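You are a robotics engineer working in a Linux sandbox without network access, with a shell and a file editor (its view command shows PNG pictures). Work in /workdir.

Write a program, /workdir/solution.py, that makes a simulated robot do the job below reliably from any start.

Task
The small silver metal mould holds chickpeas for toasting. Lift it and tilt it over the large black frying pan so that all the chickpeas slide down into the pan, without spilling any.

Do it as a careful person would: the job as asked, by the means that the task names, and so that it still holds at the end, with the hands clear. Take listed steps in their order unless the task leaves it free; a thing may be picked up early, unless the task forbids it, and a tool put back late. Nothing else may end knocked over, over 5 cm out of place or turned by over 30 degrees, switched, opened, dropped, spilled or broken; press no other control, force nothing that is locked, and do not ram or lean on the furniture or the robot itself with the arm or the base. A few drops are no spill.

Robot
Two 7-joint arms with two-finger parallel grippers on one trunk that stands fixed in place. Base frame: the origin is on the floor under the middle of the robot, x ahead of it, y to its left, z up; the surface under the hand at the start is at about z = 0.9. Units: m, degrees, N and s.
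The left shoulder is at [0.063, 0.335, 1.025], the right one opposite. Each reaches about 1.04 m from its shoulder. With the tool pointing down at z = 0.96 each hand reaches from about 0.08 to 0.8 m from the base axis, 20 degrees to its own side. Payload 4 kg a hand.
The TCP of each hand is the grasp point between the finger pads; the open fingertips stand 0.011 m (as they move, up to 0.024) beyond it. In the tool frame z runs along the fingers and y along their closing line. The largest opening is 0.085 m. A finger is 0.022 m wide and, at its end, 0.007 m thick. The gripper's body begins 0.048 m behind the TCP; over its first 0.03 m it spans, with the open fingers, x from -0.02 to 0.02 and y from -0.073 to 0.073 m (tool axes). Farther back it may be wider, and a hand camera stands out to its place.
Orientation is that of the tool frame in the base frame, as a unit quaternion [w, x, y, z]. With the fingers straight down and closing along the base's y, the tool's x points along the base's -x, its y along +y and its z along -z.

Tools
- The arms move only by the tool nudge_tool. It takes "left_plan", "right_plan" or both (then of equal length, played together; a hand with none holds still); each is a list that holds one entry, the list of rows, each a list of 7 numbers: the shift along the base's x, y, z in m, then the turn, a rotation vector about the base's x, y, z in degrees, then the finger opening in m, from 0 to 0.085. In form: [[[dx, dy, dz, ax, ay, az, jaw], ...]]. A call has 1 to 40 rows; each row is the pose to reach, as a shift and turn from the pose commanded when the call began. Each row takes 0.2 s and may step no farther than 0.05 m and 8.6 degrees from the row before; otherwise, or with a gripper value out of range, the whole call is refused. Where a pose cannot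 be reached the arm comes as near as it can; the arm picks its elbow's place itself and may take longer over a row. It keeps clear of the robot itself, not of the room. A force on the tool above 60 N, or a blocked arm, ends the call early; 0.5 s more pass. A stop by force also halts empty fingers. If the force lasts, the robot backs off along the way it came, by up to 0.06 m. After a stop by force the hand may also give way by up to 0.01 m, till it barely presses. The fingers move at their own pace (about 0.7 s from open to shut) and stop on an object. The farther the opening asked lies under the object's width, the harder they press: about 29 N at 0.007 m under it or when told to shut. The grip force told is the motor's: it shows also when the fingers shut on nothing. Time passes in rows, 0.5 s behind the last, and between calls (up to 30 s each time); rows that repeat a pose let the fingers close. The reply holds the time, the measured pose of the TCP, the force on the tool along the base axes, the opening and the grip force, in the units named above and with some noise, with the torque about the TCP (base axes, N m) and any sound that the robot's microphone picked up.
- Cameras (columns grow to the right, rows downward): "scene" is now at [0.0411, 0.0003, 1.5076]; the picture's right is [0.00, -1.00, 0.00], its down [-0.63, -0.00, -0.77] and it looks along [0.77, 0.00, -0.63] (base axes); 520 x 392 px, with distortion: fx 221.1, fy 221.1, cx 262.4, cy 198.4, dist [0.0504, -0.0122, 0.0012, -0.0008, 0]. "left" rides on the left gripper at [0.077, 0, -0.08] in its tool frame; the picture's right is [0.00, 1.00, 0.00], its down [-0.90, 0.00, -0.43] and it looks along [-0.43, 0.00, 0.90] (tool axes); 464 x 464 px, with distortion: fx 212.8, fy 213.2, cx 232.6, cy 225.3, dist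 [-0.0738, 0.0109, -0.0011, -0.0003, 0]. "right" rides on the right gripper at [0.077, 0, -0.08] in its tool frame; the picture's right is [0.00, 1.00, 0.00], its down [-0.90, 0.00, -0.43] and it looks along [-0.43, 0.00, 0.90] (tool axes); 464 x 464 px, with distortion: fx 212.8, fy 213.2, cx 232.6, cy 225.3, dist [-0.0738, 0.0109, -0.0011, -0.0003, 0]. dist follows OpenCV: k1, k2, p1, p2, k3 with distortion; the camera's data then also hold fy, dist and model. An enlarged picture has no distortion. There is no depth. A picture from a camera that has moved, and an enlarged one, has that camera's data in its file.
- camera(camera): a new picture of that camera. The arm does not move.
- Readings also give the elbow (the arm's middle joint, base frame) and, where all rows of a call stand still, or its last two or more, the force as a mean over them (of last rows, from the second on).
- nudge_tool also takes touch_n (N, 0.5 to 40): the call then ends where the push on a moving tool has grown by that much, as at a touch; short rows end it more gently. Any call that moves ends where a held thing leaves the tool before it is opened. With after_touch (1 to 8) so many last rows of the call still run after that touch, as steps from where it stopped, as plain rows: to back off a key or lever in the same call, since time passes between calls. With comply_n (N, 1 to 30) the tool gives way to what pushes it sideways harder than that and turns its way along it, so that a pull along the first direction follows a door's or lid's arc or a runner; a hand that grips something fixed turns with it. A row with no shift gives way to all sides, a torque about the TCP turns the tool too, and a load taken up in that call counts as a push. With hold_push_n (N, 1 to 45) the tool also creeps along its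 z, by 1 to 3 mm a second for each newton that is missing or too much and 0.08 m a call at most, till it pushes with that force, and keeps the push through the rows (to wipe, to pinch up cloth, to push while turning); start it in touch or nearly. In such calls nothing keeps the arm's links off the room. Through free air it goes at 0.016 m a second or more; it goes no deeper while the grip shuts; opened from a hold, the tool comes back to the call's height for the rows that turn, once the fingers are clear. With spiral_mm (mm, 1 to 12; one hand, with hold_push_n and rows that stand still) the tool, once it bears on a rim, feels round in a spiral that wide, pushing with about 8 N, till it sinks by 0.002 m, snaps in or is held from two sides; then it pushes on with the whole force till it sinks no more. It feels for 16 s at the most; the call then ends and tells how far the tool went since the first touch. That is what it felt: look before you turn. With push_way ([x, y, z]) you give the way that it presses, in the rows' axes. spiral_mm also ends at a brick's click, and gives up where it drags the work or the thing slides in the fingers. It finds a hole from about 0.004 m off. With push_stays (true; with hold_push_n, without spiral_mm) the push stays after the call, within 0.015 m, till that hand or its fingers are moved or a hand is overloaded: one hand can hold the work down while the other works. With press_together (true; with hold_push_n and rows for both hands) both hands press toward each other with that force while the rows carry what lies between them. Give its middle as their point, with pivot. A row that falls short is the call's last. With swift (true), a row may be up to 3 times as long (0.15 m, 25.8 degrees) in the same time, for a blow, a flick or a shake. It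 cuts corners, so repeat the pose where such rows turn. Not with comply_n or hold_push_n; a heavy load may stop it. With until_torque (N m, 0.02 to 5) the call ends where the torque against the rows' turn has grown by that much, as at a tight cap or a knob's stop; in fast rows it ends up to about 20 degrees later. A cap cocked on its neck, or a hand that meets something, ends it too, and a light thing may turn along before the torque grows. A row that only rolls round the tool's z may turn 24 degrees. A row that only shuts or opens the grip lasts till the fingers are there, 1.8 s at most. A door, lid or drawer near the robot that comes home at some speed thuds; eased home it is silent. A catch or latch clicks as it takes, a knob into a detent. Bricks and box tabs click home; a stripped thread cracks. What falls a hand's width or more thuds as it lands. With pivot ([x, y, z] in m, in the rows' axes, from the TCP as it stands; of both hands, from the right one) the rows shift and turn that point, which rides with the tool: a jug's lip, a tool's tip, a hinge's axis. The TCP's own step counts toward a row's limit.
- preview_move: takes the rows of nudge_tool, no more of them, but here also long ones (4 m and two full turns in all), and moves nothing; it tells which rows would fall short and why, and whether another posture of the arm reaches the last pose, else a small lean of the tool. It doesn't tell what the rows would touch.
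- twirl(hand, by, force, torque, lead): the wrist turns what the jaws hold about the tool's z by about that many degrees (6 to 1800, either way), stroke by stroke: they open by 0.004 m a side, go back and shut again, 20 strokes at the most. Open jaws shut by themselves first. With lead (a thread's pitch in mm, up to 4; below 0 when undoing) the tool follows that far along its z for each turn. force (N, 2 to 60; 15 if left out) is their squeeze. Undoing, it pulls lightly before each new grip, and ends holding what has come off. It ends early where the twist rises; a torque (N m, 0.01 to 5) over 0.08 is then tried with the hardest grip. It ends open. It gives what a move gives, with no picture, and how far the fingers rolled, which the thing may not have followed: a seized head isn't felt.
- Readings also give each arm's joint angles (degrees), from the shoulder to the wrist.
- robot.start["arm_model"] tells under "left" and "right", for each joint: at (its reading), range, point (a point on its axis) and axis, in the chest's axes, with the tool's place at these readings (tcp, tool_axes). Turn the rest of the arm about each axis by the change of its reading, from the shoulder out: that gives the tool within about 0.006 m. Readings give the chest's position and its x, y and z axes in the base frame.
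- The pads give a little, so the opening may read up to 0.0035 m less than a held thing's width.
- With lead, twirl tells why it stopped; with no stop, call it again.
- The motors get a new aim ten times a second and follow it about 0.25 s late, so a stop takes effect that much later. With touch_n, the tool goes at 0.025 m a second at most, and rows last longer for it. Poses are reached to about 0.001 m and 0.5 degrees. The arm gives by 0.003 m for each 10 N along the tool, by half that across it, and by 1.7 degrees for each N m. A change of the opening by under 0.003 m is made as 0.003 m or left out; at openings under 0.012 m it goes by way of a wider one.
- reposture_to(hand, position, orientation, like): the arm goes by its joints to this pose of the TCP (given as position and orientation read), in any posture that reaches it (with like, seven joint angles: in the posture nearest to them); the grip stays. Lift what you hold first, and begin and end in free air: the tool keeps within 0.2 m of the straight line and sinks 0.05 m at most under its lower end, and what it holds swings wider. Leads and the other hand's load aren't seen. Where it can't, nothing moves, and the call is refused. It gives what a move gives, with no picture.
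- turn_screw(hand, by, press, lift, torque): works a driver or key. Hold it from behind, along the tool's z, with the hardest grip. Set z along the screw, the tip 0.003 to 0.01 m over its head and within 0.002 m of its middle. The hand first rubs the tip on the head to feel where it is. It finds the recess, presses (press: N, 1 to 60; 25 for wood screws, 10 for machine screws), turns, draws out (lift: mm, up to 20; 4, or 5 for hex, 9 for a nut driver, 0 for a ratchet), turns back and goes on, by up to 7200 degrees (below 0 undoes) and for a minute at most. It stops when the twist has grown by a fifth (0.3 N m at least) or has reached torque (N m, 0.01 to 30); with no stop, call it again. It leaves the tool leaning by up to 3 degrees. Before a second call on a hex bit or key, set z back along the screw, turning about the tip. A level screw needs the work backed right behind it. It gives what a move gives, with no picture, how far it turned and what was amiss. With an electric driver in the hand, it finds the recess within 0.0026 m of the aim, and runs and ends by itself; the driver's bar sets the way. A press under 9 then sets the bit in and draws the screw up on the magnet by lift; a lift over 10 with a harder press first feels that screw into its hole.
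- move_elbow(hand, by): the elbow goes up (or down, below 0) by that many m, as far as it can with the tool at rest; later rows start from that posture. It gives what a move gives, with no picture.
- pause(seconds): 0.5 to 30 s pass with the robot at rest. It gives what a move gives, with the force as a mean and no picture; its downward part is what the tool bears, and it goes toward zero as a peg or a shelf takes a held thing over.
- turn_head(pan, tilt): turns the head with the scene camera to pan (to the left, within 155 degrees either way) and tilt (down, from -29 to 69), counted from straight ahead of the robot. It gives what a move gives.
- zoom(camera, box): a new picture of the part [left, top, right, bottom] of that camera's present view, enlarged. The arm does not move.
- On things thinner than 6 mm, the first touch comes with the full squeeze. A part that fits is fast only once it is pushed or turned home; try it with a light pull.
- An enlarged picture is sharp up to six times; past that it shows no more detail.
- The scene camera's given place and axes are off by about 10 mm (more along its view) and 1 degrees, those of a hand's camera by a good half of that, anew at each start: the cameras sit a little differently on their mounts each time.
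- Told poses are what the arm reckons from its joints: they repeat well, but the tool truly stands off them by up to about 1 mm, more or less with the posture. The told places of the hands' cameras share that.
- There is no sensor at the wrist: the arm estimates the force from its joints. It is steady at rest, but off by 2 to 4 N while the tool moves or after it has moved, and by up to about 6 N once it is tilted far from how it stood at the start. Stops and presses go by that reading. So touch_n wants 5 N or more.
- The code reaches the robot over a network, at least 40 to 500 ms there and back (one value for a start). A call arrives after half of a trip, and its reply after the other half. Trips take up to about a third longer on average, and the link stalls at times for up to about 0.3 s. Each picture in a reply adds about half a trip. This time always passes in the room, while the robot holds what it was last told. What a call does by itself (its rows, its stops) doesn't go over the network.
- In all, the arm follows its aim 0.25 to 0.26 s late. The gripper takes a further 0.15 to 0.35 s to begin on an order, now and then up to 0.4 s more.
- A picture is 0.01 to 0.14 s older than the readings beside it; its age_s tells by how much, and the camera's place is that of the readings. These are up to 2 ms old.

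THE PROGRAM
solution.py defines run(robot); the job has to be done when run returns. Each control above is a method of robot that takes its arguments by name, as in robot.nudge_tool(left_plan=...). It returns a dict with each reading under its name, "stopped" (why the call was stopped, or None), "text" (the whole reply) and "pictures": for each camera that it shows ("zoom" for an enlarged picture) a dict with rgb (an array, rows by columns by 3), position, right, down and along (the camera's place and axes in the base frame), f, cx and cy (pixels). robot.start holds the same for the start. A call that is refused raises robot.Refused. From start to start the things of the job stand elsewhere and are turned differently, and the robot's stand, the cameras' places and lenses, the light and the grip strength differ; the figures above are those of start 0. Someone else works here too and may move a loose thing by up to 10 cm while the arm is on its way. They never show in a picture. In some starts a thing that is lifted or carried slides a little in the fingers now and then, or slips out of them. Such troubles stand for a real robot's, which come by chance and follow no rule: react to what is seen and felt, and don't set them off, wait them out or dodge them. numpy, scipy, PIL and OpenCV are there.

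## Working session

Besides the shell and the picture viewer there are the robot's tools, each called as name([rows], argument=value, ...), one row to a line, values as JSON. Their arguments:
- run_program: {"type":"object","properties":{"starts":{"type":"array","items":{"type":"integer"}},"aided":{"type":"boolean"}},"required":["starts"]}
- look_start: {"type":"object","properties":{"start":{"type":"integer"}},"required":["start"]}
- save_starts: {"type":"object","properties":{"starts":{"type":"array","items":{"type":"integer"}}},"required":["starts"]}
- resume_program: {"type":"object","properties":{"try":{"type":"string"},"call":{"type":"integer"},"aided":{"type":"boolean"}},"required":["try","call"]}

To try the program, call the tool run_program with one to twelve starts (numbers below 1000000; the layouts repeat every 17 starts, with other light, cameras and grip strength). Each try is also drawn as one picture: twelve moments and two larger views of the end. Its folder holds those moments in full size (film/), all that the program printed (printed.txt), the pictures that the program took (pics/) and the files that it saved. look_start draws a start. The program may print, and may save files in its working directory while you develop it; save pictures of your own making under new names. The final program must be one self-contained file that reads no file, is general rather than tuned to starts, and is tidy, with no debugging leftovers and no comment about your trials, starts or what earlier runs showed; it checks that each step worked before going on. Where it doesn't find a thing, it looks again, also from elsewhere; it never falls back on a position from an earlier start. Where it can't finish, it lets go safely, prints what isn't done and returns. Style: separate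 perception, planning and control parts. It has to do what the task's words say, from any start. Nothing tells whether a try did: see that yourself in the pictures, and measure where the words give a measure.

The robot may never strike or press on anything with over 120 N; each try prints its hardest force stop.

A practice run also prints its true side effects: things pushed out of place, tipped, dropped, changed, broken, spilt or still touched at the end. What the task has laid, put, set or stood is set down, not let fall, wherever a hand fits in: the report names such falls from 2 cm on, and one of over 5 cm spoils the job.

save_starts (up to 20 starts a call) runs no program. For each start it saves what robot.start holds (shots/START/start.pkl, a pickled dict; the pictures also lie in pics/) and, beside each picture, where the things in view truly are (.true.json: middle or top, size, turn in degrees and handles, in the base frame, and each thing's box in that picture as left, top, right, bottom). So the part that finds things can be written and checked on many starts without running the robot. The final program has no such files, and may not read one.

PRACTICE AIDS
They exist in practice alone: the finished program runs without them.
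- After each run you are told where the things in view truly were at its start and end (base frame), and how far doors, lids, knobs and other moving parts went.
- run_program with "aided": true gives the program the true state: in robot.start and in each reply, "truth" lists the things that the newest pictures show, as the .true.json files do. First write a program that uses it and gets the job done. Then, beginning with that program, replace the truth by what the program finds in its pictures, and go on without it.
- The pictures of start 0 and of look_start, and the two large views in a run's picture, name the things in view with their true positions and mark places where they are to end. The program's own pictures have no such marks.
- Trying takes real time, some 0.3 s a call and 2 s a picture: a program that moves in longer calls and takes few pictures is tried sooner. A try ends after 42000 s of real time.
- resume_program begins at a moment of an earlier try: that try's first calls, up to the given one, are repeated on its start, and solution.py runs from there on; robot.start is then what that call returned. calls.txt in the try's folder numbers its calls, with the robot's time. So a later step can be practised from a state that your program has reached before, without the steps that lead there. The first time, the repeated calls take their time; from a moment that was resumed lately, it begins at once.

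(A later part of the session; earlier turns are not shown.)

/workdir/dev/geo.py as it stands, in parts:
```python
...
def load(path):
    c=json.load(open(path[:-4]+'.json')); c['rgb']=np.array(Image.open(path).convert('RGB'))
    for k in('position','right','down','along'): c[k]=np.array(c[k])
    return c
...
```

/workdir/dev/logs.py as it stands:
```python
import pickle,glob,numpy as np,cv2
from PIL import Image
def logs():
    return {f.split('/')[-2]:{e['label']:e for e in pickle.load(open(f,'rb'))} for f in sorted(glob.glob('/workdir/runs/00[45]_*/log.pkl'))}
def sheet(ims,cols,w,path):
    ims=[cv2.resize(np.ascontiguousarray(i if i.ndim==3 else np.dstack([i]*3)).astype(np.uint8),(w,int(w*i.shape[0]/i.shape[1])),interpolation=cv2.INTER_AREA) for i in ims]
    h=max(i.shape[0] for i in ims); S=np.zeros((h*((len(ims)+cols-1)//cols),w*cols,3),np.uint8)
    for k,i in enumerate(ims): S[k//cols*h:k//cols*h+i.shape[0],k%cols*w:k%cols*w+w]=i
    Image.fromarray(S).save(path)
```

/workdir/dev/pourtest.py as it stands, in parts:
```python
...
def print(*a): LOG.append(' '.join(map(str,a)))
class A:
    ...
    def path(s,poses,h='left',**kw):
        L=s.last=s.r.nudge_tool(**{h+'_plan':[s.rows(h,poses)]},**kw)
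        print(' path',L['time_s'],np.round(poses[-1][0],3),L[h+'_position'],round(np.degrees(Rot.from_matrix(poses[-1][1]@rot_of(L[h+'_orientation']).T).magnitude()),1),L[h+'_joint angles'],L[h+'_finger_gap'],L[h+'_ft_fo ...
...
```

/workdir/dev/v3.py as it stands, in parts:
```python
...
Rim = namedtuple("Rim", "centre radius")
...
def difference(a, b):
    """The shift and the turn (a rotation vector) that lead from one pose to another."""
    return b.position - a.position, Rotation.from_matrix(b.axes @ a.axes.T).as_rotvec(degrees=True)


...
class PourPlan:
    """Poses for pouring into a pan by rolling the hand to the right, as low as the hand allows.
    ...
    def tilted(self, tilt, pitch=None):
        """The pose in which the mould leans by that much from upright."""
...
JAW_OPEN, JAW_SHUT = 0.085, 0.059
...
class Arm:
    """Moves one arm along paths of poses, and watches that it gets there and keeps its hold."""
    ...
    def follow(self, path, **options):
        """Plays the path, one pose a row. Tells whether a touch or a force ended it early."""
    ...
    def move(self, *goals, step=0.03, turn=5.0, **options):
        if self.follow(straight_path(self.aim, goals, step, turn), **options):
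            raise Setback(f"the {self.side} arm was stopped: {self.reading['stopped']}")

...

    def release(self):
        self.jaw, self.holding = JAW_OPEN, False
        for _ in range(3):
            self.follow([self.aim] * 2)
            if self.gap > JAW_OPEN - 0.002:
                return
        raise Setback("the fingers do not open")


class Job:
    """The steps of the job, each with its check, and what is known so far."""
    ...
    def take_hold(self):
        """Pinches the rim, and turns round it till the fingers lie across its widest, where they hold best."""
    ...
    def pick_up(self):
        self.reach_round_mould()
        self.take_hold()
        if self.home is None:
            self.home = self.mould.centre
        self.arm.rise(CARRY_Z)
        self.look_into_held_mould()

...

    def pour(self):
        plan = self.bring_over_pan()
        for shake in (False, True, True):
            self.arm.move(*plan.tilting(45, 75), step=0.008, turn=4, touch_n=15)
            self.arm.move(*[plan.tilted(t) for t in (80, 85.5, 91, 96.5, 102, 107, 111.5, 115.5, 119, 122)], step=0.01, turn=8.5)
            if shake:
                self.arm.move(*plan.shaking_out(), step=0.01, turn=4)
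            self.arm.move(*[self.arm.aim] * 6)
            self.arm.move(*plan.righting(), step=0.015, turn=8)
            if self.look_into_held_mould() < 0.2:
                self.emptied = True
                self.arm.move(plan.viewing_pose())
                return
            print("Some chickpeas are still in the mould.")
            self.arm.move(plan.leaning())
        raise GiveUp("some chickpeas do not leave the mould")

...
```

```bash
cd /workdir; for s in 2 11 20 22 33 36; do echo "== $s"; ls runs/021_start$s | head -20 | tr '\n' ' '; echo; cat runs/021_start$s/out.txt 2>/dev/null | cut -c1-260; cat runs/021_start$s/printed.txt | tail -4 | cut -c1-200; done
```

```text
== 2
calls.txt film film.png out.txt pics printed.txt solution.py 
D 1N 64.4/-7,1/-1 63.9/-8,-0/-1 63.9/-8,-0/-2 63.9/-8,-1/-2 63.9/-8,0/-1 63.9/-8,-0/-2 63.9/-7,0/-2 63.9/-8,-0/-2 63.9/-8,0/-1 63.9/-8,-1/-1 63.9/-6,1/-1 t2
G 37N 75.2/-17,-6/-1 75.2/-16,-6/-1 75.2/-16,-5/0 75.2/-16,-6/0 75.2/-16,-6/0 75.2/-17,-6/3 75.2/-17,-6/3 74.7/-18,-7/6 74.3/-18,-8/9 74.3/-18,-8/9 74.3/-18,-8/9 t6
C 36N 64.4/-7,1/-0 64.4/-6,1/-0 64.4/-7,0/-1 62.8/-3,-1/0 62.8/-3,-1/0 60.5/1,-1/-1 60.5/2,-1/-1 60.5/1,-1/-1 58.4/4,-2/-1 58.4/4,-2/-1 58.4/5,-2/0 t7
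E 37N 72.0/-6,0/3 72.0/-6,0/3 72.0/-6,1/2 72.0/-6,0/2 72.0/-5,1/2 72.0/-5,1/2 69.7/-1,1/4 69.7/-1,1/4 69.7/-1,1/4 69.7/-1,1/4 69.7/-1,1/4 t1
A 37N 75.7/-21,4/-2 75.7/-19,5/-2 75.7/-21,5/-3 73.6/-21,2/-13 73.6/-20,2/-13 73.6/-21,2/-13 67.2/-23,-2/-27 66.7/-23,-2/-26 66.7/-23,-2/-27 66.7/-23,-2/-27 66.7/-23,-2/-28 t6
F 4N 72.9/-7,-1/-0 72.9/-6,-1/-0 72.9/-7,-1/-0 72.9/-6,-0/0 72.9/-7,-0/0 72.9/-7,-0/0 72.9/-6,-1/-0 72.9/-6,-1/0 72.9/-7,-1/0 72.9/-6,-1/0 72.9/-7,-1/0 t0
H 37N 65.1/-15,-5/-0 65.5/-17,6/-0 65.1/-15,7/0 64.4/-14,5/-1 63.9/-12,2/-0 63.9/-10,-2/0 63.9/-10,-1/0 63.9/-9,-1/0 63.9/-9,-1/0 63.9/-10,-1/0 63.9/-9,-1/-0 t29
B 4N 75.7/-21,5/2 75.7/-20,5/2 75.7/-20,5/2 75.7/-21,5/1 75.7/-21,5/2 75.7/-20,5/2 75.7/-20,6/2 75.7/-20,5/2 75.7/-20,5/2 75.7/-21,6/1 75.7/-20,5/2 t0
B 4N 75.7/-21,4/0 75.7/-20,3/0 75.7/-21,3/-0 75.7/-21,4/0 75.7/-21,3/0 75.7/-21,4/0 75.7/-21,4/0 75.7/-20,4/0 75.7/-21,4/0 75.7/-20,4/-0 75.7/-20,3/0 t0
A 37N 75.7/-21,4/1 75.7/-20,4/1 75.2/-21,3/3 74.7/-22,2/8 74.7/-23,2/8 74.7/-23,2/8 74.1/-22,1/11 74.1/-22,1/11 74.1/-23,2/11 74.1/-22,1/11 74.1/-22,1/11 t5
D 1N 63.9/-6,1/-1 63.9/-8,-2/-1 63.9/-9,-2/-1 63.9/-8,-3/-1 63.9/-9,-2/-1 63.9/-8,-2/-1 63.9/-9,-2/-1 63.9/-9,-2/-1 63.9/-9,-3/-1 63.9/-8,-2/-1 63.9/-7,-1/-1 t3
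G 37N 75.2/-17,-6/-3 75.2/-16,-6/-3 74.7/-17,-7/-7 74.7/-17,-7/-6 74.7/-16,-7/-6 74.7/-16,-7/-7 74.7/-16,-7/-6 74.7/-16,-7/-7 74.3/-16,-7/-12 73.6/-16,-6/-16 73.6/-16,-5/-16 t7
C 36N 64.4/-7,-1/0 64.4/-6,-1/0 64.4/-6,-1/0 63.3/-2,-1/1 63.3/-2,-0/1 63.3/-2,-1/1 61.6/1,-0/0 61.6/2,0/0 61.6/2,-0/0 61.6/2,-1/0 59.1/6,-1/-1 t1
E 36N 72.9/-6,1/2 72.9/-6,-0/2 68.8/0,1/5 68.8/1,1/5 68.8/0,1/5 68.8/1,-0/5 68.8/0,1/5 66.0/4,1/9 66.0/5,1/9 63.9/7,2/13 63.9/7,2/13 t3
F 4N 72.9/-7,1/0 72.9/-6,1/0 72.9/-6,1/0 72.9/-7,1/0 72.9/-7,1/0 72.9/-6,0/0 72.9/-6,0/0 72.9/-6,0/0 72.9/-7,1/0 72.9/-7,1/0 72.9/-6,1/-0 t0
H 36N 65.5/-16,-3/0 65.5/-15,-3/0 65.5/-15,-4/0 65.5/-9,-3/-0 65.5/-8,-3/0 65.5/-8,-3/0 65.5/-6,-2/0 65.5/-6,-2/0 65.5/-6,-2/0 65.5/-6,-2/0 65.5/-6,-2/0 t11
G 37N 75.2/-16,-5/0 75.2/-16,-6/0 75.2/-16,-5/1 75.2/-16,-5/0 75.2/-16,-5/1 75.2/-16,-6/3 75.2/-17,-7/3 75.2/-16,-7/3 74.7/-17,-8/6 75.7/-16,-8/7 75.7/-17,-8/7 t3
D 1N 64.4/-6,1/0 63.9/-9,-3/0 63.9/-9,-3/0 63.9/-9,-2/0 63.9/-9,-3/0 63.9/-9,-3/0 63.9/-9,-3/0 63.9/-9,-3/0 63.9/-9,-3/0 63.9/-9,-3/0 63.9/-7,-1/0 t4
C 36N 64.4/-7,-0/-0 63.9/-10,-3/1 63.9/-10,-3/1 63.9/-9,-3/0 62.8/-7,-3/0 62.8/-7,-3/0 62.8/-7,-4/0 62.8/-6,-3/0 62.8/-7,-3/0 62.8/-7,-3/0 62.8/-6,-3/0 t10
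F 4N 72.9/-7,-0/-1 72.9/-7,0/-1 72.9/-6,1/-1 72.9/-6,-0/-1 72.9/-6,0/-1 72.9/-6,0/-1 72.9/-6,1/-1 72.9/-7,0/-1 72.9/-6,0/-1 72.9/-6,1/-1 72.9/-6,0/-1 t0
H 37N 65.5/-14,-2/0 65.5/-15,-3/0 65.5/-15,-3/0 65.1/-10,-3/0 65.1/-11,-3/-0 65.1/-10,-3/0 65.1/-10,-3/0 65.5/-8,-2/0 65.5/-7,-1/0 65.5/-7,-2/0 65.5/-5,-1/0 t12
B 4N 75.7/-21,5/-0 75.7/-21,5/-0 75.7/-21,5/-0 75.7/-20,4/0 75.7/-21,5/0 75.7/-21,5/0 75.7/-21,5/-0 75.7/-21,5/0 75.7/-21,5/0 75.7/-21,5/0 75.7/-21,4/-0 t0
A 37N 75.7/-21,5/-2 75.7/-21,5/-2 75.7/-21,4/-2 75.7/-21,5/-3 74.3/-22,3/-10 74.3/-21,2/-10 74.3/-22,2/-10 74.3/-21,2/-9 74.3/-22,2/-10 73.6/-21,2/-13 73.6/-22,2/-13 t5
END the left arm falls short of its pose
== 11
calls.txt film film.png out.txt pics printed.txt solution.py 
END the left arm falls short of its pose
== 20
calls.txt film film.png out.txt pics printed.txt solution.py 
F 3N 71.8/-6,1/2 71.8/-6,1/2 71.8/-6,1/1 71.8/-5,1/1 71.1/-4,2/4 71.1/-4,2/4 71.1/-4,2/4 71.1/-4,3/6 71.1/-4,4/6 71.1/-4,4/7 71.1/-4,3/6 t2
G 21N 75.2/-15,-5/-2 75.2/-15,-6/-2 75.2/-15,-5/-2 75.2/-15,-6/-2 75.2/-15,-6/-2 74.9/-15,-7/-6 73.3/-15,-6/-16 73.3/-15,-6/-16 73.3/-15,-6/-17 73.3/-15,-6/-17 73.3/-15,-6/-17 t7
H 21N 66.1/-15,-4/-2 66.1/-15,-4/-2 66.1/-15,-4/-2 66.1/-15,-4/-2 65.0/-13,-3/-1 65.0/-12,-2/-1 64.2/-10,1/-1 64.2/-10,1/0 64.2/-10,0/0 64.2/-10,0/-0 64.2/-10,1/0 t14
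D 1N 63.8/-6,1/-1 63.5/-8,-2/-1 63.5/-7,-2/-1 63.1/-8,-3/0 62.7/-6,2/0 62.7/-6,2/0 62.7/-7,2/0 62.7/-6,2/0 62.7/-7,1/-0 62.7/-6,6/0 63.1/-3,14/0 t1
C 20N 63.8/-6,0/-0 63.8/-5,-0/-0 63.8/-6,0/-1 61.9/-3,-1/-1 61.9/-2,-1/-1 60.8/0,-1/-1 60.8/1,-1/-0 60.8/0,-1/-1 57.8/6,-2/-1 57.8/7,-2/-1 57.8/6,-2/-1 t7
E 20N 71.8/-6,-0/2 71.8/-6,-0/2 71.8/-6,-0/1 71.8/-6,-0/2 71.8/-5,0/2 69.5/-1,0/3 69.5/-0,-0/3 67.3/4,1/6 67.3/4,0/6 67.3/4,1/6 65.4/6,1/9 t3
A 21N 75.6/-21,4/1 75.6/-20,4/1 75.6/-20,4/0 75.2/-22,2/3 75.2/-22,3/3 75.2/-21,2/3 75.2/-21,2/6 75.2/-22,2/6 75.2/-22,2/6 74.9/-22,1/8 74.9/-22,1/8 t3
B 2N 75.6/-21,4/-2 75.6/-20,4/-2 75.6/-20,4/-2 75.6/-20,5/-2 75.6/-20,5/-2 75.6/-20,4/-2 75.6/-20,5/-2 75.6/-20,5/-2 75.6/-20,5/-2 75.6/-20,4/-2 75.6/-21,4/-2 t0
C 20N 63.8/-6,-1/1 63.5/-10,-4/-0 63.5/-9,-4/-1 61.2/-3,-3/-1 61.2/-3,-3/-1 57.4/6,-3/-1 57.4/6,-3/-1 57.4/6,-3/-1 55.5/9,-4/-1 53.2/15,-3/0 53.2/15,-3/-1 t9
G 21N 75.2/-16,-6/1 75.2/-15,-7/3 75.2/-16,-7/3 75.2/-16,-7/3 74.9/-16,-8/5 74.9/-17,-7/5 74.5/-16,-7/11 73.7/-16,-6/14 71.8/-16,-5/18 71.8/-16,-5/18 71.8/-16,-5/18 t9
B 2N 75.6/-20,4/2 75.6/-20,4/2 75.6/-20,4/2 75.6/-20,4/2 75.6/-20,5/2 75.6/-20,4/2 75.6/-20,5/2 75.6/-20,4/2 75.6/-20,4/2 75.6/-20,4/2 75.6/-20,4/2 t0
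E 21N 71.8/-6,1/1 71.8/-6,0/0 71.8/-5,0/1 68.4/2,1/2 66.1/5,1/4 62.7/11,1/9 61.2/13,2/11 61.2/13,1/12 61.2/13,3/12 58.9/16,3/17 58.9/15,3/17 t3
D 1N 63.5/-5,1/2 63.5/-7,-0/1 63.5/-7,-0/1 63.5/-7,-1/1 63.5/-6,0/1 63.5/-7,-1/1 63.5/-7,0/1 63.5/-7,-1/1 63.5/-6,-0/1 63.5/-7,-1/1 63.5/-6,1/1 t2
H 21N 65.4/-15,-4/-1 65.4/-15,-5/-1 65.4/-14,-4/-1 65.4/-12,-4/-1 65.4/-10,-3/-1 65.4/-10,-2/-1 65.4/-8,-2/-2 65.4/-8,-2/-3 65.4/-7,-0/-3 65.0/-5,1/-3 65.0/-6,1/-3 t16
END the left arm falls short of its pose
== 22
calls.txt film film.png out.txt pics printed.txt solution.py 
E 22N 72.0/-6,0/2 72.0/-5,-1/3 72.0/-6,-0/2 69.8/-2,0/4 63.7/7,2/14 63.7/7,1/14 61.6/8,2/18 55.4/11,2/-30 54.0/14,3/-30 54.0/14,2/-30 54.0/14,3/-30 t8
C 22N 64.1/-6,-1/-1 63.7/-10,-4/-0 63.7/-10,-3/0 63.7/-10,-4/0 61.9/-5,-2/0 57.6/5,-2/0 57.6/6,-3/0 57.6/6,-2/0 57.6/6,-2/0 57.6/6,-3/0 57.6/6,-3/0 t10
B 2N 75.6/-20,5/2 75.6/-20,5/2 75.6/-20,5/3 75.6/-20,4/3 75.6/-20,5/2 75.6/-20,5/3 75.6/-20,4/3 75.6/-20,4/3 75.6/-20,5/3 75.6/-20,5/3 75.6/-20,4/3 t0
H 22N 65.5/-16,-4/1 65.5/-16,-5/1 65.5/-16,-4/1 65.5/-15,-5/1 65.5/-16,-5/1 65.2/-14,-5/0 65.2/-14,-5/0 65.2/-14,-4/1 65.2/-14,-5/1 64.8/-14,-3/1 64.8/-14,-2/1 t7
D 2N 63.7/-6,-1/-0 63.7/-8,-2/-1 63.7/-7,-2/-1 63.7/-9,-3/-1 63.7/-9,-2/-1 63.7/-8,-3/-1 63.7/-9,-3/-1 63.7/-8,-3/-1 63.7/-8,-3/-1 63.7/-8,-3/-1 63.7/-6,-1/-0 t3
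A 22N 75.6/-20,4/0 75.6/-19,4/0 75.6/-20,4/0 75.6/-20,4/0 75.6/-19,4/0 75.2/-21,3/4 75.2/-21,3/3 75.2/-22,3/3 74.9/-22,2/6 74.2/-22,2/10 74.2/-22,1/10 t5
F 2N 72.0/-6,0/2 72.4/-6,-0/2 72.4/-7,0/2 72.4/-7,-0/2 72.4/-7,0/2 72.4/-7,-0/2 74.5/-11,3/4 74.5/-11,2/4 74.5/-11,3/4 74.5/-11,2/4 73.4/-10,2/5 t0
G 22N 75.2/-16,-5/-3 74.9/-16,-7/-7 75.2/-21,-7/-12 74.5/-21,-6/-15 74.5/-22,-6/-15 74.5/-21,-7/-15 74.5/-22,-6/-15 74.5/-21,-7/-15 73.4/-20,-6/-16 73.4/-21,-6/-17 72.7/-19,-6/-18 t6
D 2N 63.7/-6,-0/1 63.7/-8,-2/1 63.7/-8,-2/0 63.7/-8,-3/0 63.7/-8,-3/0 63.7/-9,-3/0 63.7/-9,-3/1 63.7/-9,-3/0 63.7/-8,-3/0 63.7/-9,-3/0 63.7/-6,-1/1 t3
C 21N 64.1/-6,0/-2 61.6/-1,-1/-1 61.6/-1,-1/-2 58.3/5,-2/-1 58.3/4,-1/-0 58.3/4,-2/-1 58.3/4,-2/-1 58.3/5,-2/-1 58.3/5,-2/-1 58.3/5,-2/-1 58.3/4,-1/-1 t6
END the left arm falls short of its pose
== 33
calls.txt film film.png out.txt pics printed.txt solution.py 
B 3N 75.6/-20,4/3 75.6/-21,4/3 75.6/-20,4/2 75.6/-20,4/2 75.6/-20,4/2 75.6/-20,4/2 75.6/-20,4/2 75.6/-20,4/2 75.6/-20,4/2 75.6/-20,4/2 75.6/-20,4/2 t0
G 33N 75.2/-16,-5/-0 75.2/-17,-6/-4 75.2/-16,-7/-4 74.4/-16,-8/-8 74.4/-16,-7/-8 74.0/-16,-7/-13 74.4/-16,-7/-13 74.4/-16,-6/-13 74.4/-16,-6/-14 74.4/-16,-5/-14 74.4/-16,-6/-15 t8
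C 32N 64.0/-6,0/-1 64.0/-6,-0/-1 63.2/-2,-0/-2 63.2/-2,-0/-2 63.2/-3,0/-2 63.2/-2,-0/-2 63.2/-3,0/-2 63.2/-3,-0/-2 63.2/-3,0/-2 63.2/-3,1/-2 63.2/-2,0/-2 t5
A 33N 75.6/-20,3/-1 75.6/-20,3/-1 75.6/-20,3/-1 75.6/-20,4/-1 75.6/-20,4/-1 75.6/-20,4/-1 75.6/-20,4/-1 75.6/-20,3/-1 75.6/-20,4/-1 75.2/-21,2/-6 74.4/-21,1/-9 t4
H 33N 65.6/-16,-4/-1 65.6/-15,-4/-1 64.8/-12,-2/-1 64.8/-12,-3/-1 64.8/-12,-3/-1 64.8/-12,-3/-1 64.8/-11,-3/-1 64.8/-10,0/-1 64.8/-10,0/-1 64.8/-10,-0/-1 64.4/-10,2/-2 t16
F 32N 72.4/-6,-1/2 72.4/-6,-0/2 72.4/-5,-0/1 72.4/-6,-1/2 72.4/-5,-0/2 72.4/-6,-0/2 72.0/-5,-0/1 72.0/-6,-1/1 72.0/-6,-1/2 72.0/-6,-1/2 72.0/-5,-0/1 t0
D 2N 64.0/-6,-0/1 64.0/-6,-0/1 64.0/-6,-0/1 64.0/-6,-0/1 64.0/-6,-1/1 64.0/-6,-0/1 64.0/-6,-0/1 64.0/-6,-1/1 64.0/-6,-0/1 64.0/-6,-0/1 64.0/-6,0/1 t1
E 33N 72.4/-6,-0/-2 72.4/-5,-1/-2 72.4/-6,0/-2 72.4/-6,-0/-2 72.4/-6,-0/-2 70.8/-3,-0/-3 70.8/-3,-0/-3 70.8/-2,-0/-3 70.8/-2,-0/-3 70.8/-3,-1/-3 68.4/2,-0/-5 t2
A 33N 75.6/-20,4/2 75.6/-19,4/2 75.6/-20,3/1 75.6/-20,3/1 75.6/-20,3/1 75.2/-20,2/3 75.2/-20,2/3 75.2/-20,3/3 75.2/-21,2/6 75.2/-20,2/5 75.2/-20,2/6 t2
F 32N 72.4/-6,2/-3 72.4/-6,2/-3 72.4/-6,1/-2 72.4/-6,1/-2 70.4/-47,35/-1 LOST t1
END the left arm falls short of its pose
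== 36
calls.txt film film.png out.txt pics printed.txt solution.py 
D 2N 63.9/-6,0/-2 63.9/-7,-1/-2 63.9/-7,-0/-2 63.9/-7,-0/-2 63.9/-7,-1/-2 63.9/-7,-1/-2 63.9/-8,-1/-2 63.9/-6,-1/-2 63.9/-7,-1/-2 63.9/-7,-0/-2 63.9/-7,-1/-2 t3
G 20N 75.1/-16,-7/-1 75.1/-15,-6/-1 75.1/-16,-6/-1 75.1/-17,-6/-1 75.1/-17,-7/-4 75.1/-17,-7/-4 75.1/-16,-8/-4 75.1/-16,-8/-4 74.8/-17,-7/-8 74.8/-16,-7/-8 74.0/-17,-6/-13 t5
C 19N 64.4/-6,-1/-1 64.4/-10,-4/1 63.9/-10,-4/1 63.9/-10,-3/1 63.9/-10,-4/1 63.9/-9,-4/0 63.9/-10,-4/0 62.1/-4,-3/0 62.1/-4,-4/-0 58.0/5,-3/0 55.3/12,-3/0 t8
E 21N 72.4/-7,-1/4 72.4/-6,-1/3 72.4/-6,-0/4 72.4/-6,0/4 68.9/-0,0/8 68.9/-1,0/8 68.9/-0,1/8 68.9/0,1/8 68.9/-0,0/8 68.9/-0,0/8 68.9/-0,-0/8 t2
A 21N 75.7/-21,4/-1 75.7/-20,4/-1 75.7/-20,4/-1 75.7/-20,4/-1 75.7/-20,4/-1 75.7/-21,5/-1 75.7/-21,4/-1 75.7/-20,4/-2 75.7/-20,4/-1 75.7/-20,4/-1 75.7/-21,4/-1 t0
F 2N 72.4/-6,1/0 71.2/-4,5/4 71.2/-4,4/4 71.2/-3,4/4 71.2/-4,4/4 71.2/-4,4/4 71.2/-4,5/4 71.2/-4,5/4 71.2/-4,5/4 71.2/-4,5/4 71.2/-4,4/4 t1
H 21N 66.0/-15,-4/-2 66.0/-14,-4/-2 65.3/-15,-4/-1 65.3/-15,-4/-1 65.3/-15,-5/-1 64.8/-14,-3/-1 64.4/-15,-3/-1 64.4/-14,-3/0 64.4/-15,-2/0 64.4/-15,-1/-1 64.4/-14,-1/0 t11
B 2N 75.7/-21,3/2 75.7/-21,2/2 75.7/-20,3/2 75.7/-20,2/1 75.7/-20,3/2 75.7/-20,3/2 75.7/-20,3/2 75.7/-20,3/1 75.7/-21,2/2 75.7/-20,3/2 75.7/-20,3/2 t0
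B 2N 75.7/-21,3/-0 75.7/-21,4/-0 75.7/-21,3/0 75.7/-21,4/-0 75.7/-21,4/0 75.7/-20,4/0 75.7/-21,3/0 75.7/-21,3/0 75.7/-21,3/0 75.7/-21,4/0 75.7/-20,3/0 t0
A 21N 75.7/-21,5/0 75.7/-21,5/0 75.7/-21,4/0 75.7/-20,4/0 75.7/-20,4/0 75.7/-21,4/0 75.7/-20,4/0 75.7/-21,4/0 75.7/-20,4/0 75.1/-21,3/4 75.1/-22,3/4 t2
D 1N 64.4/-7,-1/-1 64.4/-7,-3/-1 64.4/-8,-3/-2 64.4/-9,-2/-2 64.4/-8,-3/-1 64.4/-8,-3/-1 64.4/-9,-3/-1 64.4/-8,-3/-2 64.4/-8,-3/-1 64.4/-8,-3/-1 63.9/-7,-2/-1 t3
G 21N 75.1/-17,-7/-3 75.1/-16,-7/-3 75.1/-18,-7/-4 74.8/-18,-7/-6 74.8/-18,-8/-5 74.8/-18,-7/-6 74.5/-18,-7/-9 72.8/-18,-5/-18 72.8/-18,-5/-17 70.7/-17,-4/-21 70.4/-18,-4/-21 t7
C 20N 63.9/-6,1/1 63.9/-5,-0/1 63.9/-6,0/0 62.1/-1,-1/0 62.1/-1,-1/0 62.1/-2,-1/0 62.1/-2,-0/0 62.1/-2,-1/0 62.1/-3,-1/0 62.1/-2,-1/0 60.0/2,-2/-0 t5
E 21N 72.8/-7,-1/2 72.8/-7,-1/2 72.8/-7,-1/2 72.8/-6,-1/2 72.8/-7,-1/2 72.8/-7,-1/2 72.8/-7,-1/2 72.8/-7,-1/2 72.8/-7,-1/2 72.8/-7,-1/2 70.7/-3,-1/4 t1
F 2N 72.4/-6,-0/-1 72.4/-5,-1/-0 72.4/-6,-0/0 72.4/-6,-1/0 72.4/-6,-1/0 72.4/-5,-0/0 71.6/-4,3/-4 71.6/-4,3/-4 71.2/-6,7/-11 71.2/-5,7/-11 71.2/-6,7/-11 t0
H 21N 65.6/-16,-4/1 65.3/-12,-4/1 65.3/-11,-4/0 65.3/-9,-3/0 65.3/-8,-2/0 66.0/-6,-2/0 66.0/-6,-2/0 66.0/-6,-2/0 66.0/-6,-2/0 66.0/-6,-2/0 66.0/-6,-2/0 t14
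G 21N 75.1/-17,-5/0 75.1/-16,-6/0 75.1/-17,-6/0 75.1/-16,-5/-0 75.1/-17,-6/-0 75.1/-16,-6/0 75.1/-16,-6/0 75.1/-16,-7/1 75.1/-17,-7/1 75.1/-17,-8/4 75.1/-17,-7/4 t3
D 1N 63.9/-6,-0/-1 63.9/-8,-2/-1 63.9/-8,-2/-2 63.9/-7,-2/-2 63.9/-7,-3/-2 63.9/-7,-2/-2 63.9/-7,-2/-2 63.9/-7,-2/-2 63.6/-8,-3/-1 63.2/-7,3/0 63.6/-4,10/0 t2
C 20N 64.4/-6,-1/-1 64.4/-6,-1/-1 64.4/-5,-0/-1 64.4/-6,-0/-1 64.4/-6,-0/-1 64.4/-6,-1/-1 64.4/-6,-0/-1 64.4/-6,-1/-1 64.4/-5,-0/-1 64.4/-6,-0/-1 64.4/-6,0/-1 t0
F 2N 72.8/-6,0/-1 72.8/-7,-1/-1 72.8/-6,-1/-1 72.8/-6,0/-1 72.1/-5,1/-3 72.1/-5,2/-6 72.1/-5,2/-6 72.1/-5,2/-6 72.1/-5,1/-6 71.6/-7,6/-12 71.6/-6,7/-13 t0
H 21N 65.6/-15,-4/1 65.6/-15,-4/1 65.3/-11,-4/0 65.3/-11,-4/0 65.3/-10,-4/-0 65.6/-8,-2/0 65.6/-6,-2/-0 65.6/-6,-1/0 65.6/-6,-1/-0 65.6/-6,-1/-1 65.6/-6,-2/-1 t10
B 2N 75.7/-21,3/-0 75.7/-21,4/-0 75.7/-20,2/-1 75.7/-20,3/0 75.7/-20,2/-1 75.7/-21,4/-1 75.7/-20,4/-0 75.7/-20,3/-1 75.7/-20,3/-1 75.7/-20,3/-1 75.7/-20,3/-1 t0
A 21N 75.7/-21,3/-2 75.7/-21,3/-2 75.7/-20,3/-2 75.1/-21,2/-6 74.0/-22,1/-11 74.0/-21,1/-11 73.3/-21,0/-14 73.3/-21,1/-14 69.2/-23,-2/-24 69.2/-23,-2/-24 68.9/-24,-4/-25 t3
E 21N 72.4/-7,-1/2 72.4/-6,-0/2 72.4/-6,-0/2 72.4/-6,-1/2 72.4/-6,-1/2 70.4/-2,-1/4 68.3/1,-0/7 66.8/4,0/9 66.5/3,-0/9 66.5/4,-0/9 66.5/4,0/9 t2
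```

```bash
cd /workdir; cat dev/t8.py; cat dev/spread.py; cat dev/geo.py; python - <<'E'
import json,glob
for d in sorted(glob.glob('shots/*'),key=lambda s:int(s.split('/')[1]))[:17]:
    f=glob.glob(d+'/pics/*scene.true.json')[0]; t=json.load(open(f)); t=t if isinstance(t,list) else t.get('things',t)
    o={x['name']:x for x in t}
    print(d,[round(v,3) for v in o['large frying pan']['centre']],o['large frying pan']['yaw'],[round(v,3) for v in o['flan mould']['centre']])
E
```

```text
import sys,json,glob,pickle,numpy as np
sys.path.insert(0,'/workdir'); sys.dont_write_bytecode=True
from solution import *
from scipy.spatial.transform import Rotation as Rot
exec(open('base.py').read()); exec(open('kin.py').read())
print(np.abs(tool(-30,20,50)-tool_axes(-30,20,50)).max())
st=pickle.load(open('../shots/0/start.pkl','rb')); K=Kin(st,'left'); sh=K.pt[1]
def seg(p,a,b): a=np.array(a);b=np.array(b); t=np.clip((p-a)@(b-a)/((b-a)@(b-a)),0,1); return np.linalg.norm(p-a-t*(b-a))
parts=dict(cam=((.085,0,-.096),.027),kn1=((0,.064,-.055),.014),kn2=((0,-.064,-.055),.014),body=((0,0,-.12),.042),vis1=((.06,.035,-.17),.02),vis2=((.06,-.035,-.17),.02),wr=((0,0,-.2),.045),m=((-.015,0,.004),.04))
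for s in range(17):
    T={}
    for f in glob.glob(f'../shots/{s}/**/*.true.json',recursive=True):
        j=json.load(open(f)); j=j if isinstance(j,list) else j.get('things',j)
        for t in j: T[t['name']]=t
    m=np.r_[T['flan mould']['centre'][:2],.949]; pc=np.r_[np.array(T['large frying pan']['centre'][:2])+[.015,.098],.957]
    h=grasp_heading(sh,m); plan=PourPlan(sh,Rim(pc,.148)); o=[]
    for hh in(h-30,h+20):
        G=[*mould_viewing_poses(m,h),grasp_pose(m,h,.075,.065),grasp_pose(m,h,.075),grasp_pose(m,h),grasp_pose(m,hh),grasp_pose(m,hh,0,.145),plan.viewing_pose(),plan.upright(),plan.leaning(),*plan.tilting(45,122),*plan.shaking_out()[:2],*plan.tilting(122,45),plan.leaning(),plan.upright(),plan.viewing_pose(),grasp_pose(m,hh,0,.14),grasp_pose(m,hh),grasp_pose(m,hh,.03,.07),ready_pose(sh)]
        q=np.array(READY_JOINTS); Q=[]; em=0; cl={}
        for p in straight_path(ready_pose(sh),G,.03,6):
            q,e=K.ik(*p,q,rest=np.zeros(7),it=14); Q.append(q); em=max(em,e)
            for n,(c,r) in parts.items():
                P=p.position+p.axes@c-pc
                for on,d in dict(rim=np.hypot(np.hypot(*P[:2])-.148,P[2]),turn=seg(P,(-.02,.05,-.02),(-.175,.235,.027))-.011,sauce=seg(P,(-.211,-.068,.06),(-.245,-.19,.035))-.013).items():
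                    if d-r<cl.get(on,(9,))[0]: cl[on]=(d-r,n)
        o.append((np.array(Q),em,cl))
    Q=np.vstack([x[0] for x in o]); cl={k:min(x[2][k] for x in o) for k in cl}
    print(s,'h%.0f b%d'%(h,plan.pitch),((plan.spot-pc)[:2]*1000).round(),'z',[round(plan.tilted(t).position[2]*1000) for t in(75,90,100,105,110,115,122)],'e%.4f'%max(x[1] for x in o),'j4 %.0f-%.0f j5 %.0f/%.0f j6 %.0f j7 %.0f/%.0f'%(Q[:,3].min(),Q[:,3].max(),Q[:,4].min(),Q[:,4].max(),Q[:,5].min(),Q[:,6].min(),Q[:,6].max()),' '.join('%s:%s%.0f'%(k,v[1],v[0]*1000) for k,v in cl.items()))
import sys,glob,json,re,numpy as np,cv2
sys.path.insert(0,'/workdir'); sys.path.insert(0,'/workdir/dev'); sys.dont_write_bytecode=True
import v1 as S
from geo import load
from logs import sheet
ims=[];st=[]
for d in sorted(sys.argv[1:],key=lambda d:(d.split('_start')[0],int(d.split('_start')[1]))):
    best=None
    for f in sorted(glob.glob(d+'/pics/*_zoom.png'))[::-1][:1]:
        v=S.View(load(f)); ray=v.axes[2]+((v.size/2-v.middle)/v.focal)@v.axes[:2]; c=v.position+ray*(.957-v.position[2])/ray[2]
        best=v,S.find_rims(v,S.PAN,c,.1)[0][1]
    v,pan=best; c=S.at_height(pan.centre,.917); step=.001
    g=S.level_grid(c,.2,step); rgb,seen=v.sample(g); b=cv2.GaussianBlur(rgb,(0,0),2)
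    r=S.level_distance(g,c); br=S.brightness(b); y=S.yellowness(b)-S.colour_cast(v)
    m=(br>np.median(br[r<.1])+.45)&(y>.04)&(r<.13)
    m=cv2.morphologyEx(m.astype(np.uint8),cv2.MORPH_OPEN,np.ones((7,7)))>0
    P=(g[m]-c)[:,:2]
    if len(P):
        mid=np.median(P,0); dd=np.linalg.norm(P-mid,axis=1)
        0 and print(d,'n%.1f mid %s max %.0f far %.1f'%(m.sum()/330,(mid*1000).round(),np.sort(dd)[-min(60,len(dd))]*1000,(dd>.06).sum()/300)); st.append((np.sort(dd)[-min(60,len(dd))],(dd>.06).sum()/300))
    im=(255*(v.rgb/255.)**.75).astype(np.uint8).copy(); cv2.putText(im,d.split('start')[-1],(8,32),0,1.1,(255,0,0),2); ims.append(im)
0 and print('mean max %.0f mm, far %.2f'%(np.mean(st,0)[0]*1000,np.mean(st,0)[1]))
sheet(ims,4,400,'/tmp/a.png')
import numpy as np, json, cv2, pickle
from PIL import Image
def load(path):
    c=json.load(open(path[:-4]+'.json')); c['rgb']=np.array(Image.open(path).convert('RGB'))
    for k in('position','right','down','along'): c[k]=np.array(c[k])
    return c
def KD(c):
    return np.array([[c['f'],0,c['cx']],[0,c.get('fy',c['f']),c['cy']],[0,0,1.]]), np.array(c.get('dist',np.zeros(5)),float)
def rays(c,uv):
    K,D=KD(c); n=cv2.undistortPoints(np.array(uv,float).reshape(-1,1,2),K,D).reshape(-1,2)
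    return n[:,:1]*c['right']+n[:,1:]*c['down']+c['along']
def proj(c,P):
    K,D=KD(c); Q=(np.array(P,float).reshape(-1,3)-c['position'])@np.array([c['right'],c['down'],c['along']]).T
    return cv2.projectPoints(Q,np.zeros(3),np.zeros(3),K,D)[0].reshape(-1,2)
def onplane(c,uv,z):
    r=rays(c,uv); return c['position']+r*((z-c['position'][2])/r[:,2:])
def tri(obs):
    A=np.zeros((3,3));b=np.zeros(3)
    for c,uv in obs:
        r=rays(c,[uv])[0]; r/=np.linalg.norm(r); M=np.eye(3)-np.outer(r,r); A+=M;b+=M@c['position']
    return np.linalg.solve(A,b)
shots/0 [0.837, -0.283, 0.951] -98.0 [0.452, 0.338, 0.924]
shots/1 [0.787, -0.233, 0.951] -98.0 [0.481, 0.423, 0.924]
shots/2 [0.787, -0.283, 0.951] -98.0 [0.526, 0.39, 0.924]
shots/3 [0.837, -0.283, 0.951] -98.0 [0.44, 0.217, 0.924]
shots/4 [0.787, -0.333, 0.951] -98.0 [0.492, -0.028, 0.924]
shots/5 [0.787, -0.283, 0.951] -98.0 [0.497, 0.347, 0.924]
shots/6 [0.737, -0.283, 0.951] -98.0 [0.579, 0.17, 0.924]
shots/7 [0.787, -0.283, 0.951] -98.0 [0.692, 0.176, 0.924]
shots/8 [0.737, -0.233, 0.951] -98.0 [0.33, 0.142, 0.924]
shots/9 [0.787, -0.233, 0.951] -98.0 [0.396, 0.364, 0.924]
shots/10 [0.837, -0.283, 0.951] -98.0 [0.756, 0.235, 0.924]
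shots/11 [0.787, -0.283, 0.951] -98.0 [0.61, 0.135, 0.924]
shots/12 [0.787, -0.283, 0.951] -98.0 [0.366, 0.209, 0.924]
shots/13 [0.787, -0.333, 0.951] -98.0 [0.362, 0.253, 0.924]
shots/14 [0.837, -0.333, 0.951] -98.0 [0.646, 0.161, 0.924]
shots/15 [0.787, -0.283, 0.951] -98.0 [0.689, 0.301, 0.924]
shots/16 [0.837, -0.283, 0.951] -98.0 [0.659, 0.317, 0.924]
```

View /workdir/runs/020_start37/film.png

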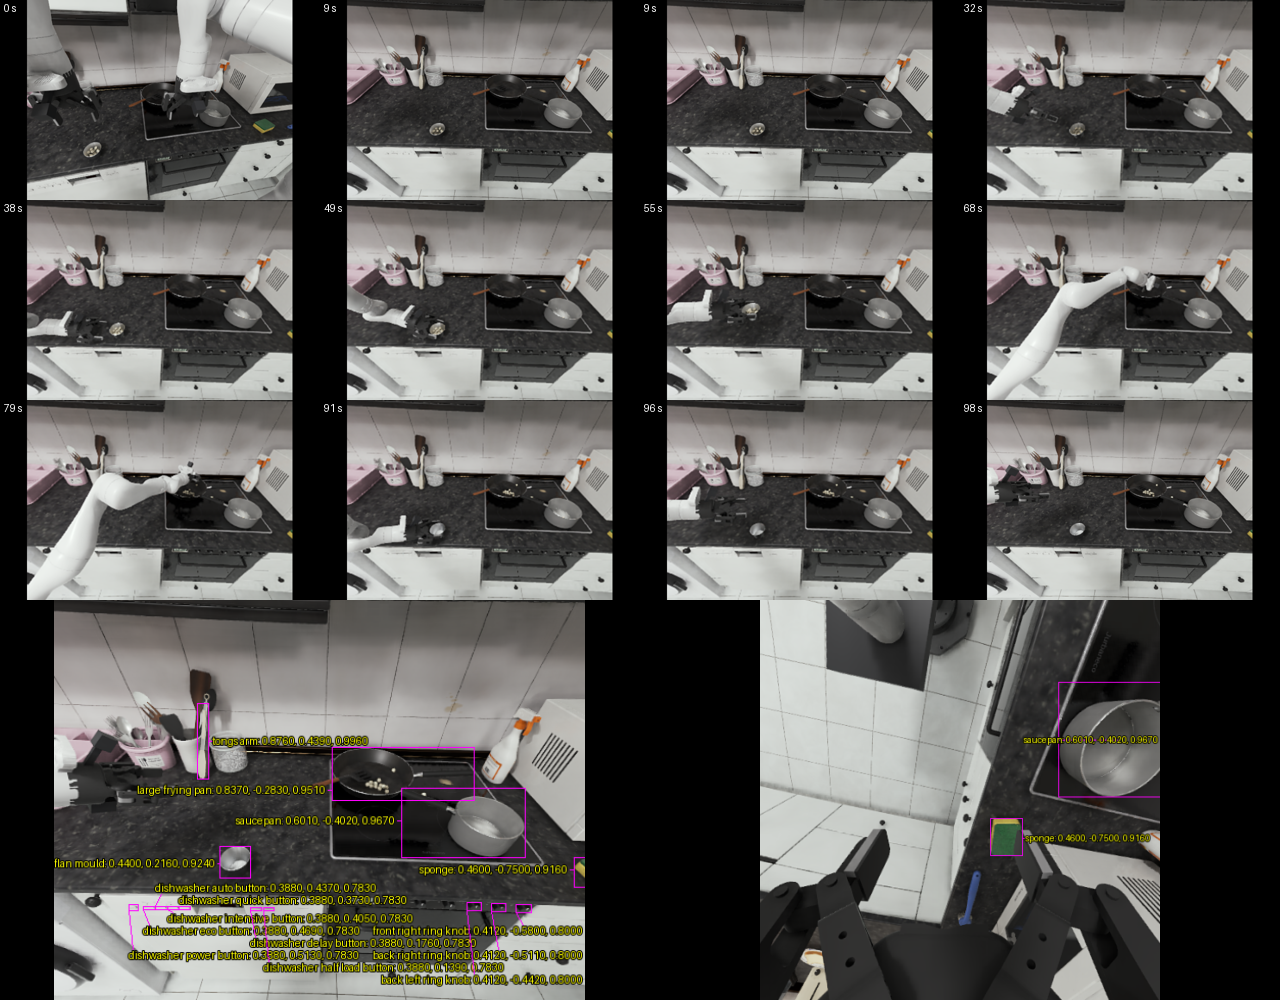

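```bash
cd /workdir/dev; python spread.py ../runs/020_start*; cp /tmp/a.png /tmp/v3.png; python spread.py ../runs/015_start*; cp /tmp/a.png /tmp/v2.png
```

```text
(no output)
```

View /tmp/v3.png

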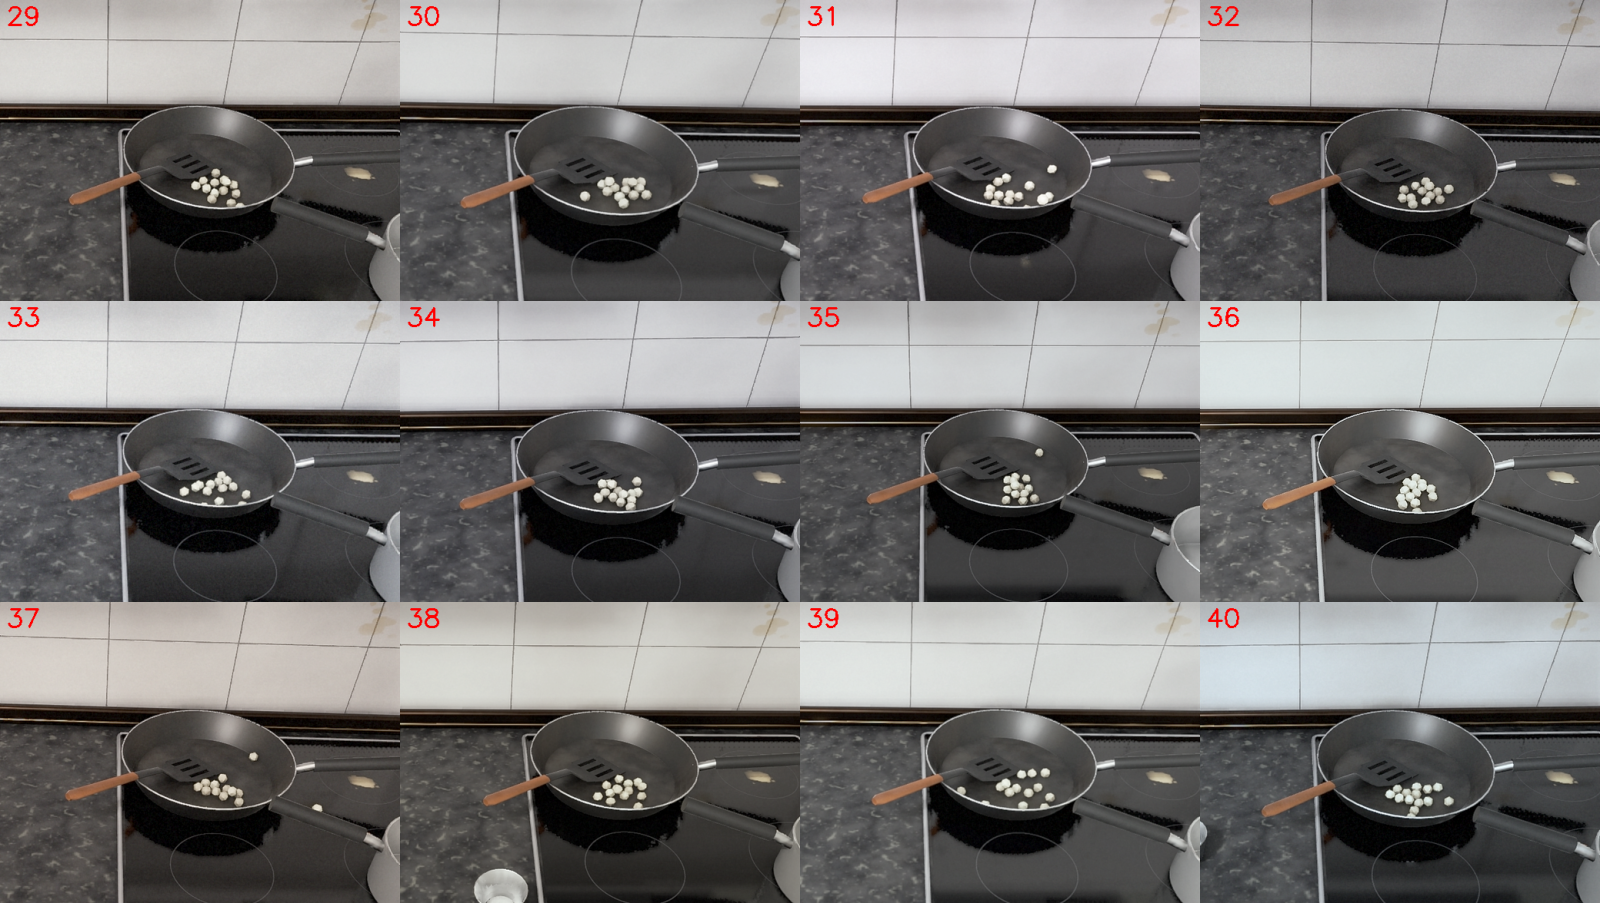

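View /tmp/v2.png

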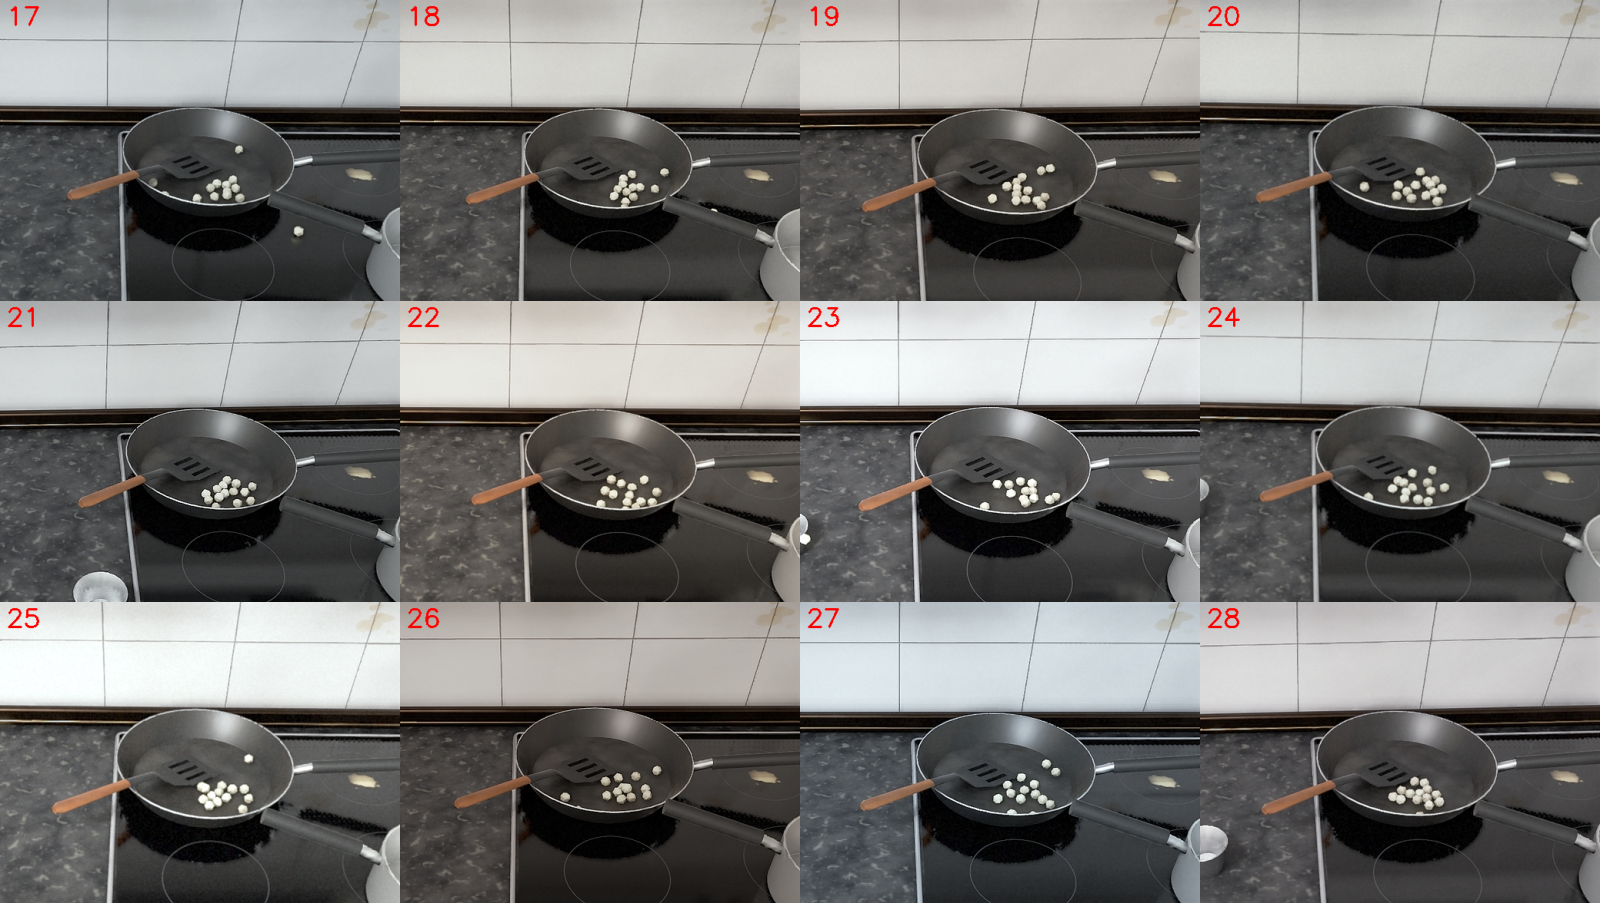

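```bash
cd /workdir; python - <<'E'
s=open('dev/v3.py').read()
s=s.replace('''    def release(self):
        self.jaw, self.holding = JAW_OPEN, False''','''    def ease_grip(self):
        width, self.holding = self.gap, False
        for self.jaw in (width + 0.006, width - 0.0015):
            self.follow([self.aim] * 3)
        self.holding = True

    def release(self):
        self.jaw, self.holding = JAW_OPEN, False''')
s=s.replace('''        self.take_hold()
        if self.home''','''        self.take_hold()
        self.arm.ease_grip()
        if self.home''')
s=s.replace('''            self.arm.move(*[plan.tilted(t) for t in (80, 85.5, 91, 96.5, 102, 107, 111.5, 115.5, 119, 122)], step=0.01, turn=8.5)
''','''            self.tip(plan)
''')
s=s.replace('''    def pour(self):''','''    def tip(self, plan):
        self.arm.follow([plan.tilted(t) for t in (80, 97, 112, 122, 122)], swift=True)

    def pour(self):''')
open('dev/v4.py','w').write(s)
open('dev/log_tail.py','w').write('''

_follow=Arm.follow; _out=open('out.txt','w')
def _logged(self,path,**o):
    try: return _follow(self,path,**o)
    finally:
        t=[t for t in self.reading.get('truth',[]) if t['name']=='flan mould']; P=self.pose
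        v=(P.axes.T@(np.array(t[0]['centre'])-P.position)*1000).round() if t else None
        _out.write(f"{self.reading['time_s']:.1f} {self.side[0]} p{(P.position*1000).round()} up{np.degrees(np.arccos(P.axes[2,0])):.0f} jaw{self.jaw*1000:.1f} gap{self.gap*1000:.1f} F{self.reading[self.side+'_gripper_force']:.0f} m{v} t{t[0]['tilt'] if t else None} {self.reading['stopped'] or ''}\\n"); _out.flush()
Arm.follow=_logged
_clear=Job.clear_the_view
def _clear2(self):
    for j in (.0742,.085): self.arm.jaw=j; self.arm.follow([self.arm.aim]*3)
    _clear(self)
Job.clear_the_view=_clear2
''')
E
cat dev/v4.py dev/log_tail.py > solution.py; python -c "import ast;ast.parse(open('solution.py').read())"; python - <<'E'
import sys; sys.dont_write_bytecode=True; sys.path.insert(0,'/workdir/dev')
from v4 import *
sh=np.array([.063,.335,1.025])
for pc in ([.852,-.235,.957],[.752,-.135,.957],[.802,-.185,.957]):
    p=PourPlan(sh,Rim(np.array(pc),.148)); L=[p.tilted(t) for t in (75,80,97,112,122)]
    print(p.pitch,[ (round(np.linalg.norm(difference(a,b)[1]),1),round(b.position[2],3)) for a,b in zip(L,L[1:])])
E
```

```text
34 [(np.float64(6.1), np.float64(0.98)), (np.float64(21.5), np.float64(0.978)), (np.float64(21.0), np.float64(0.982)), (np.float64(17.0), np.float64(0.996))]
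40 [(np.float64(6.6), np.float64(0.978)), (np.float64(23.5), np.float64(0.975)), (np.float64(24.1), np.float64(0.976)), (np.float64(23.2), np.float64(0.99))]
40 [(np.float64(6.6), np.float64(0.978)), (np.float64(23.5), np.float64(0.975)), (np.float64(24.1), np.float64(0.976)), (np.float64(23.2), np.float64(0.99))]
```

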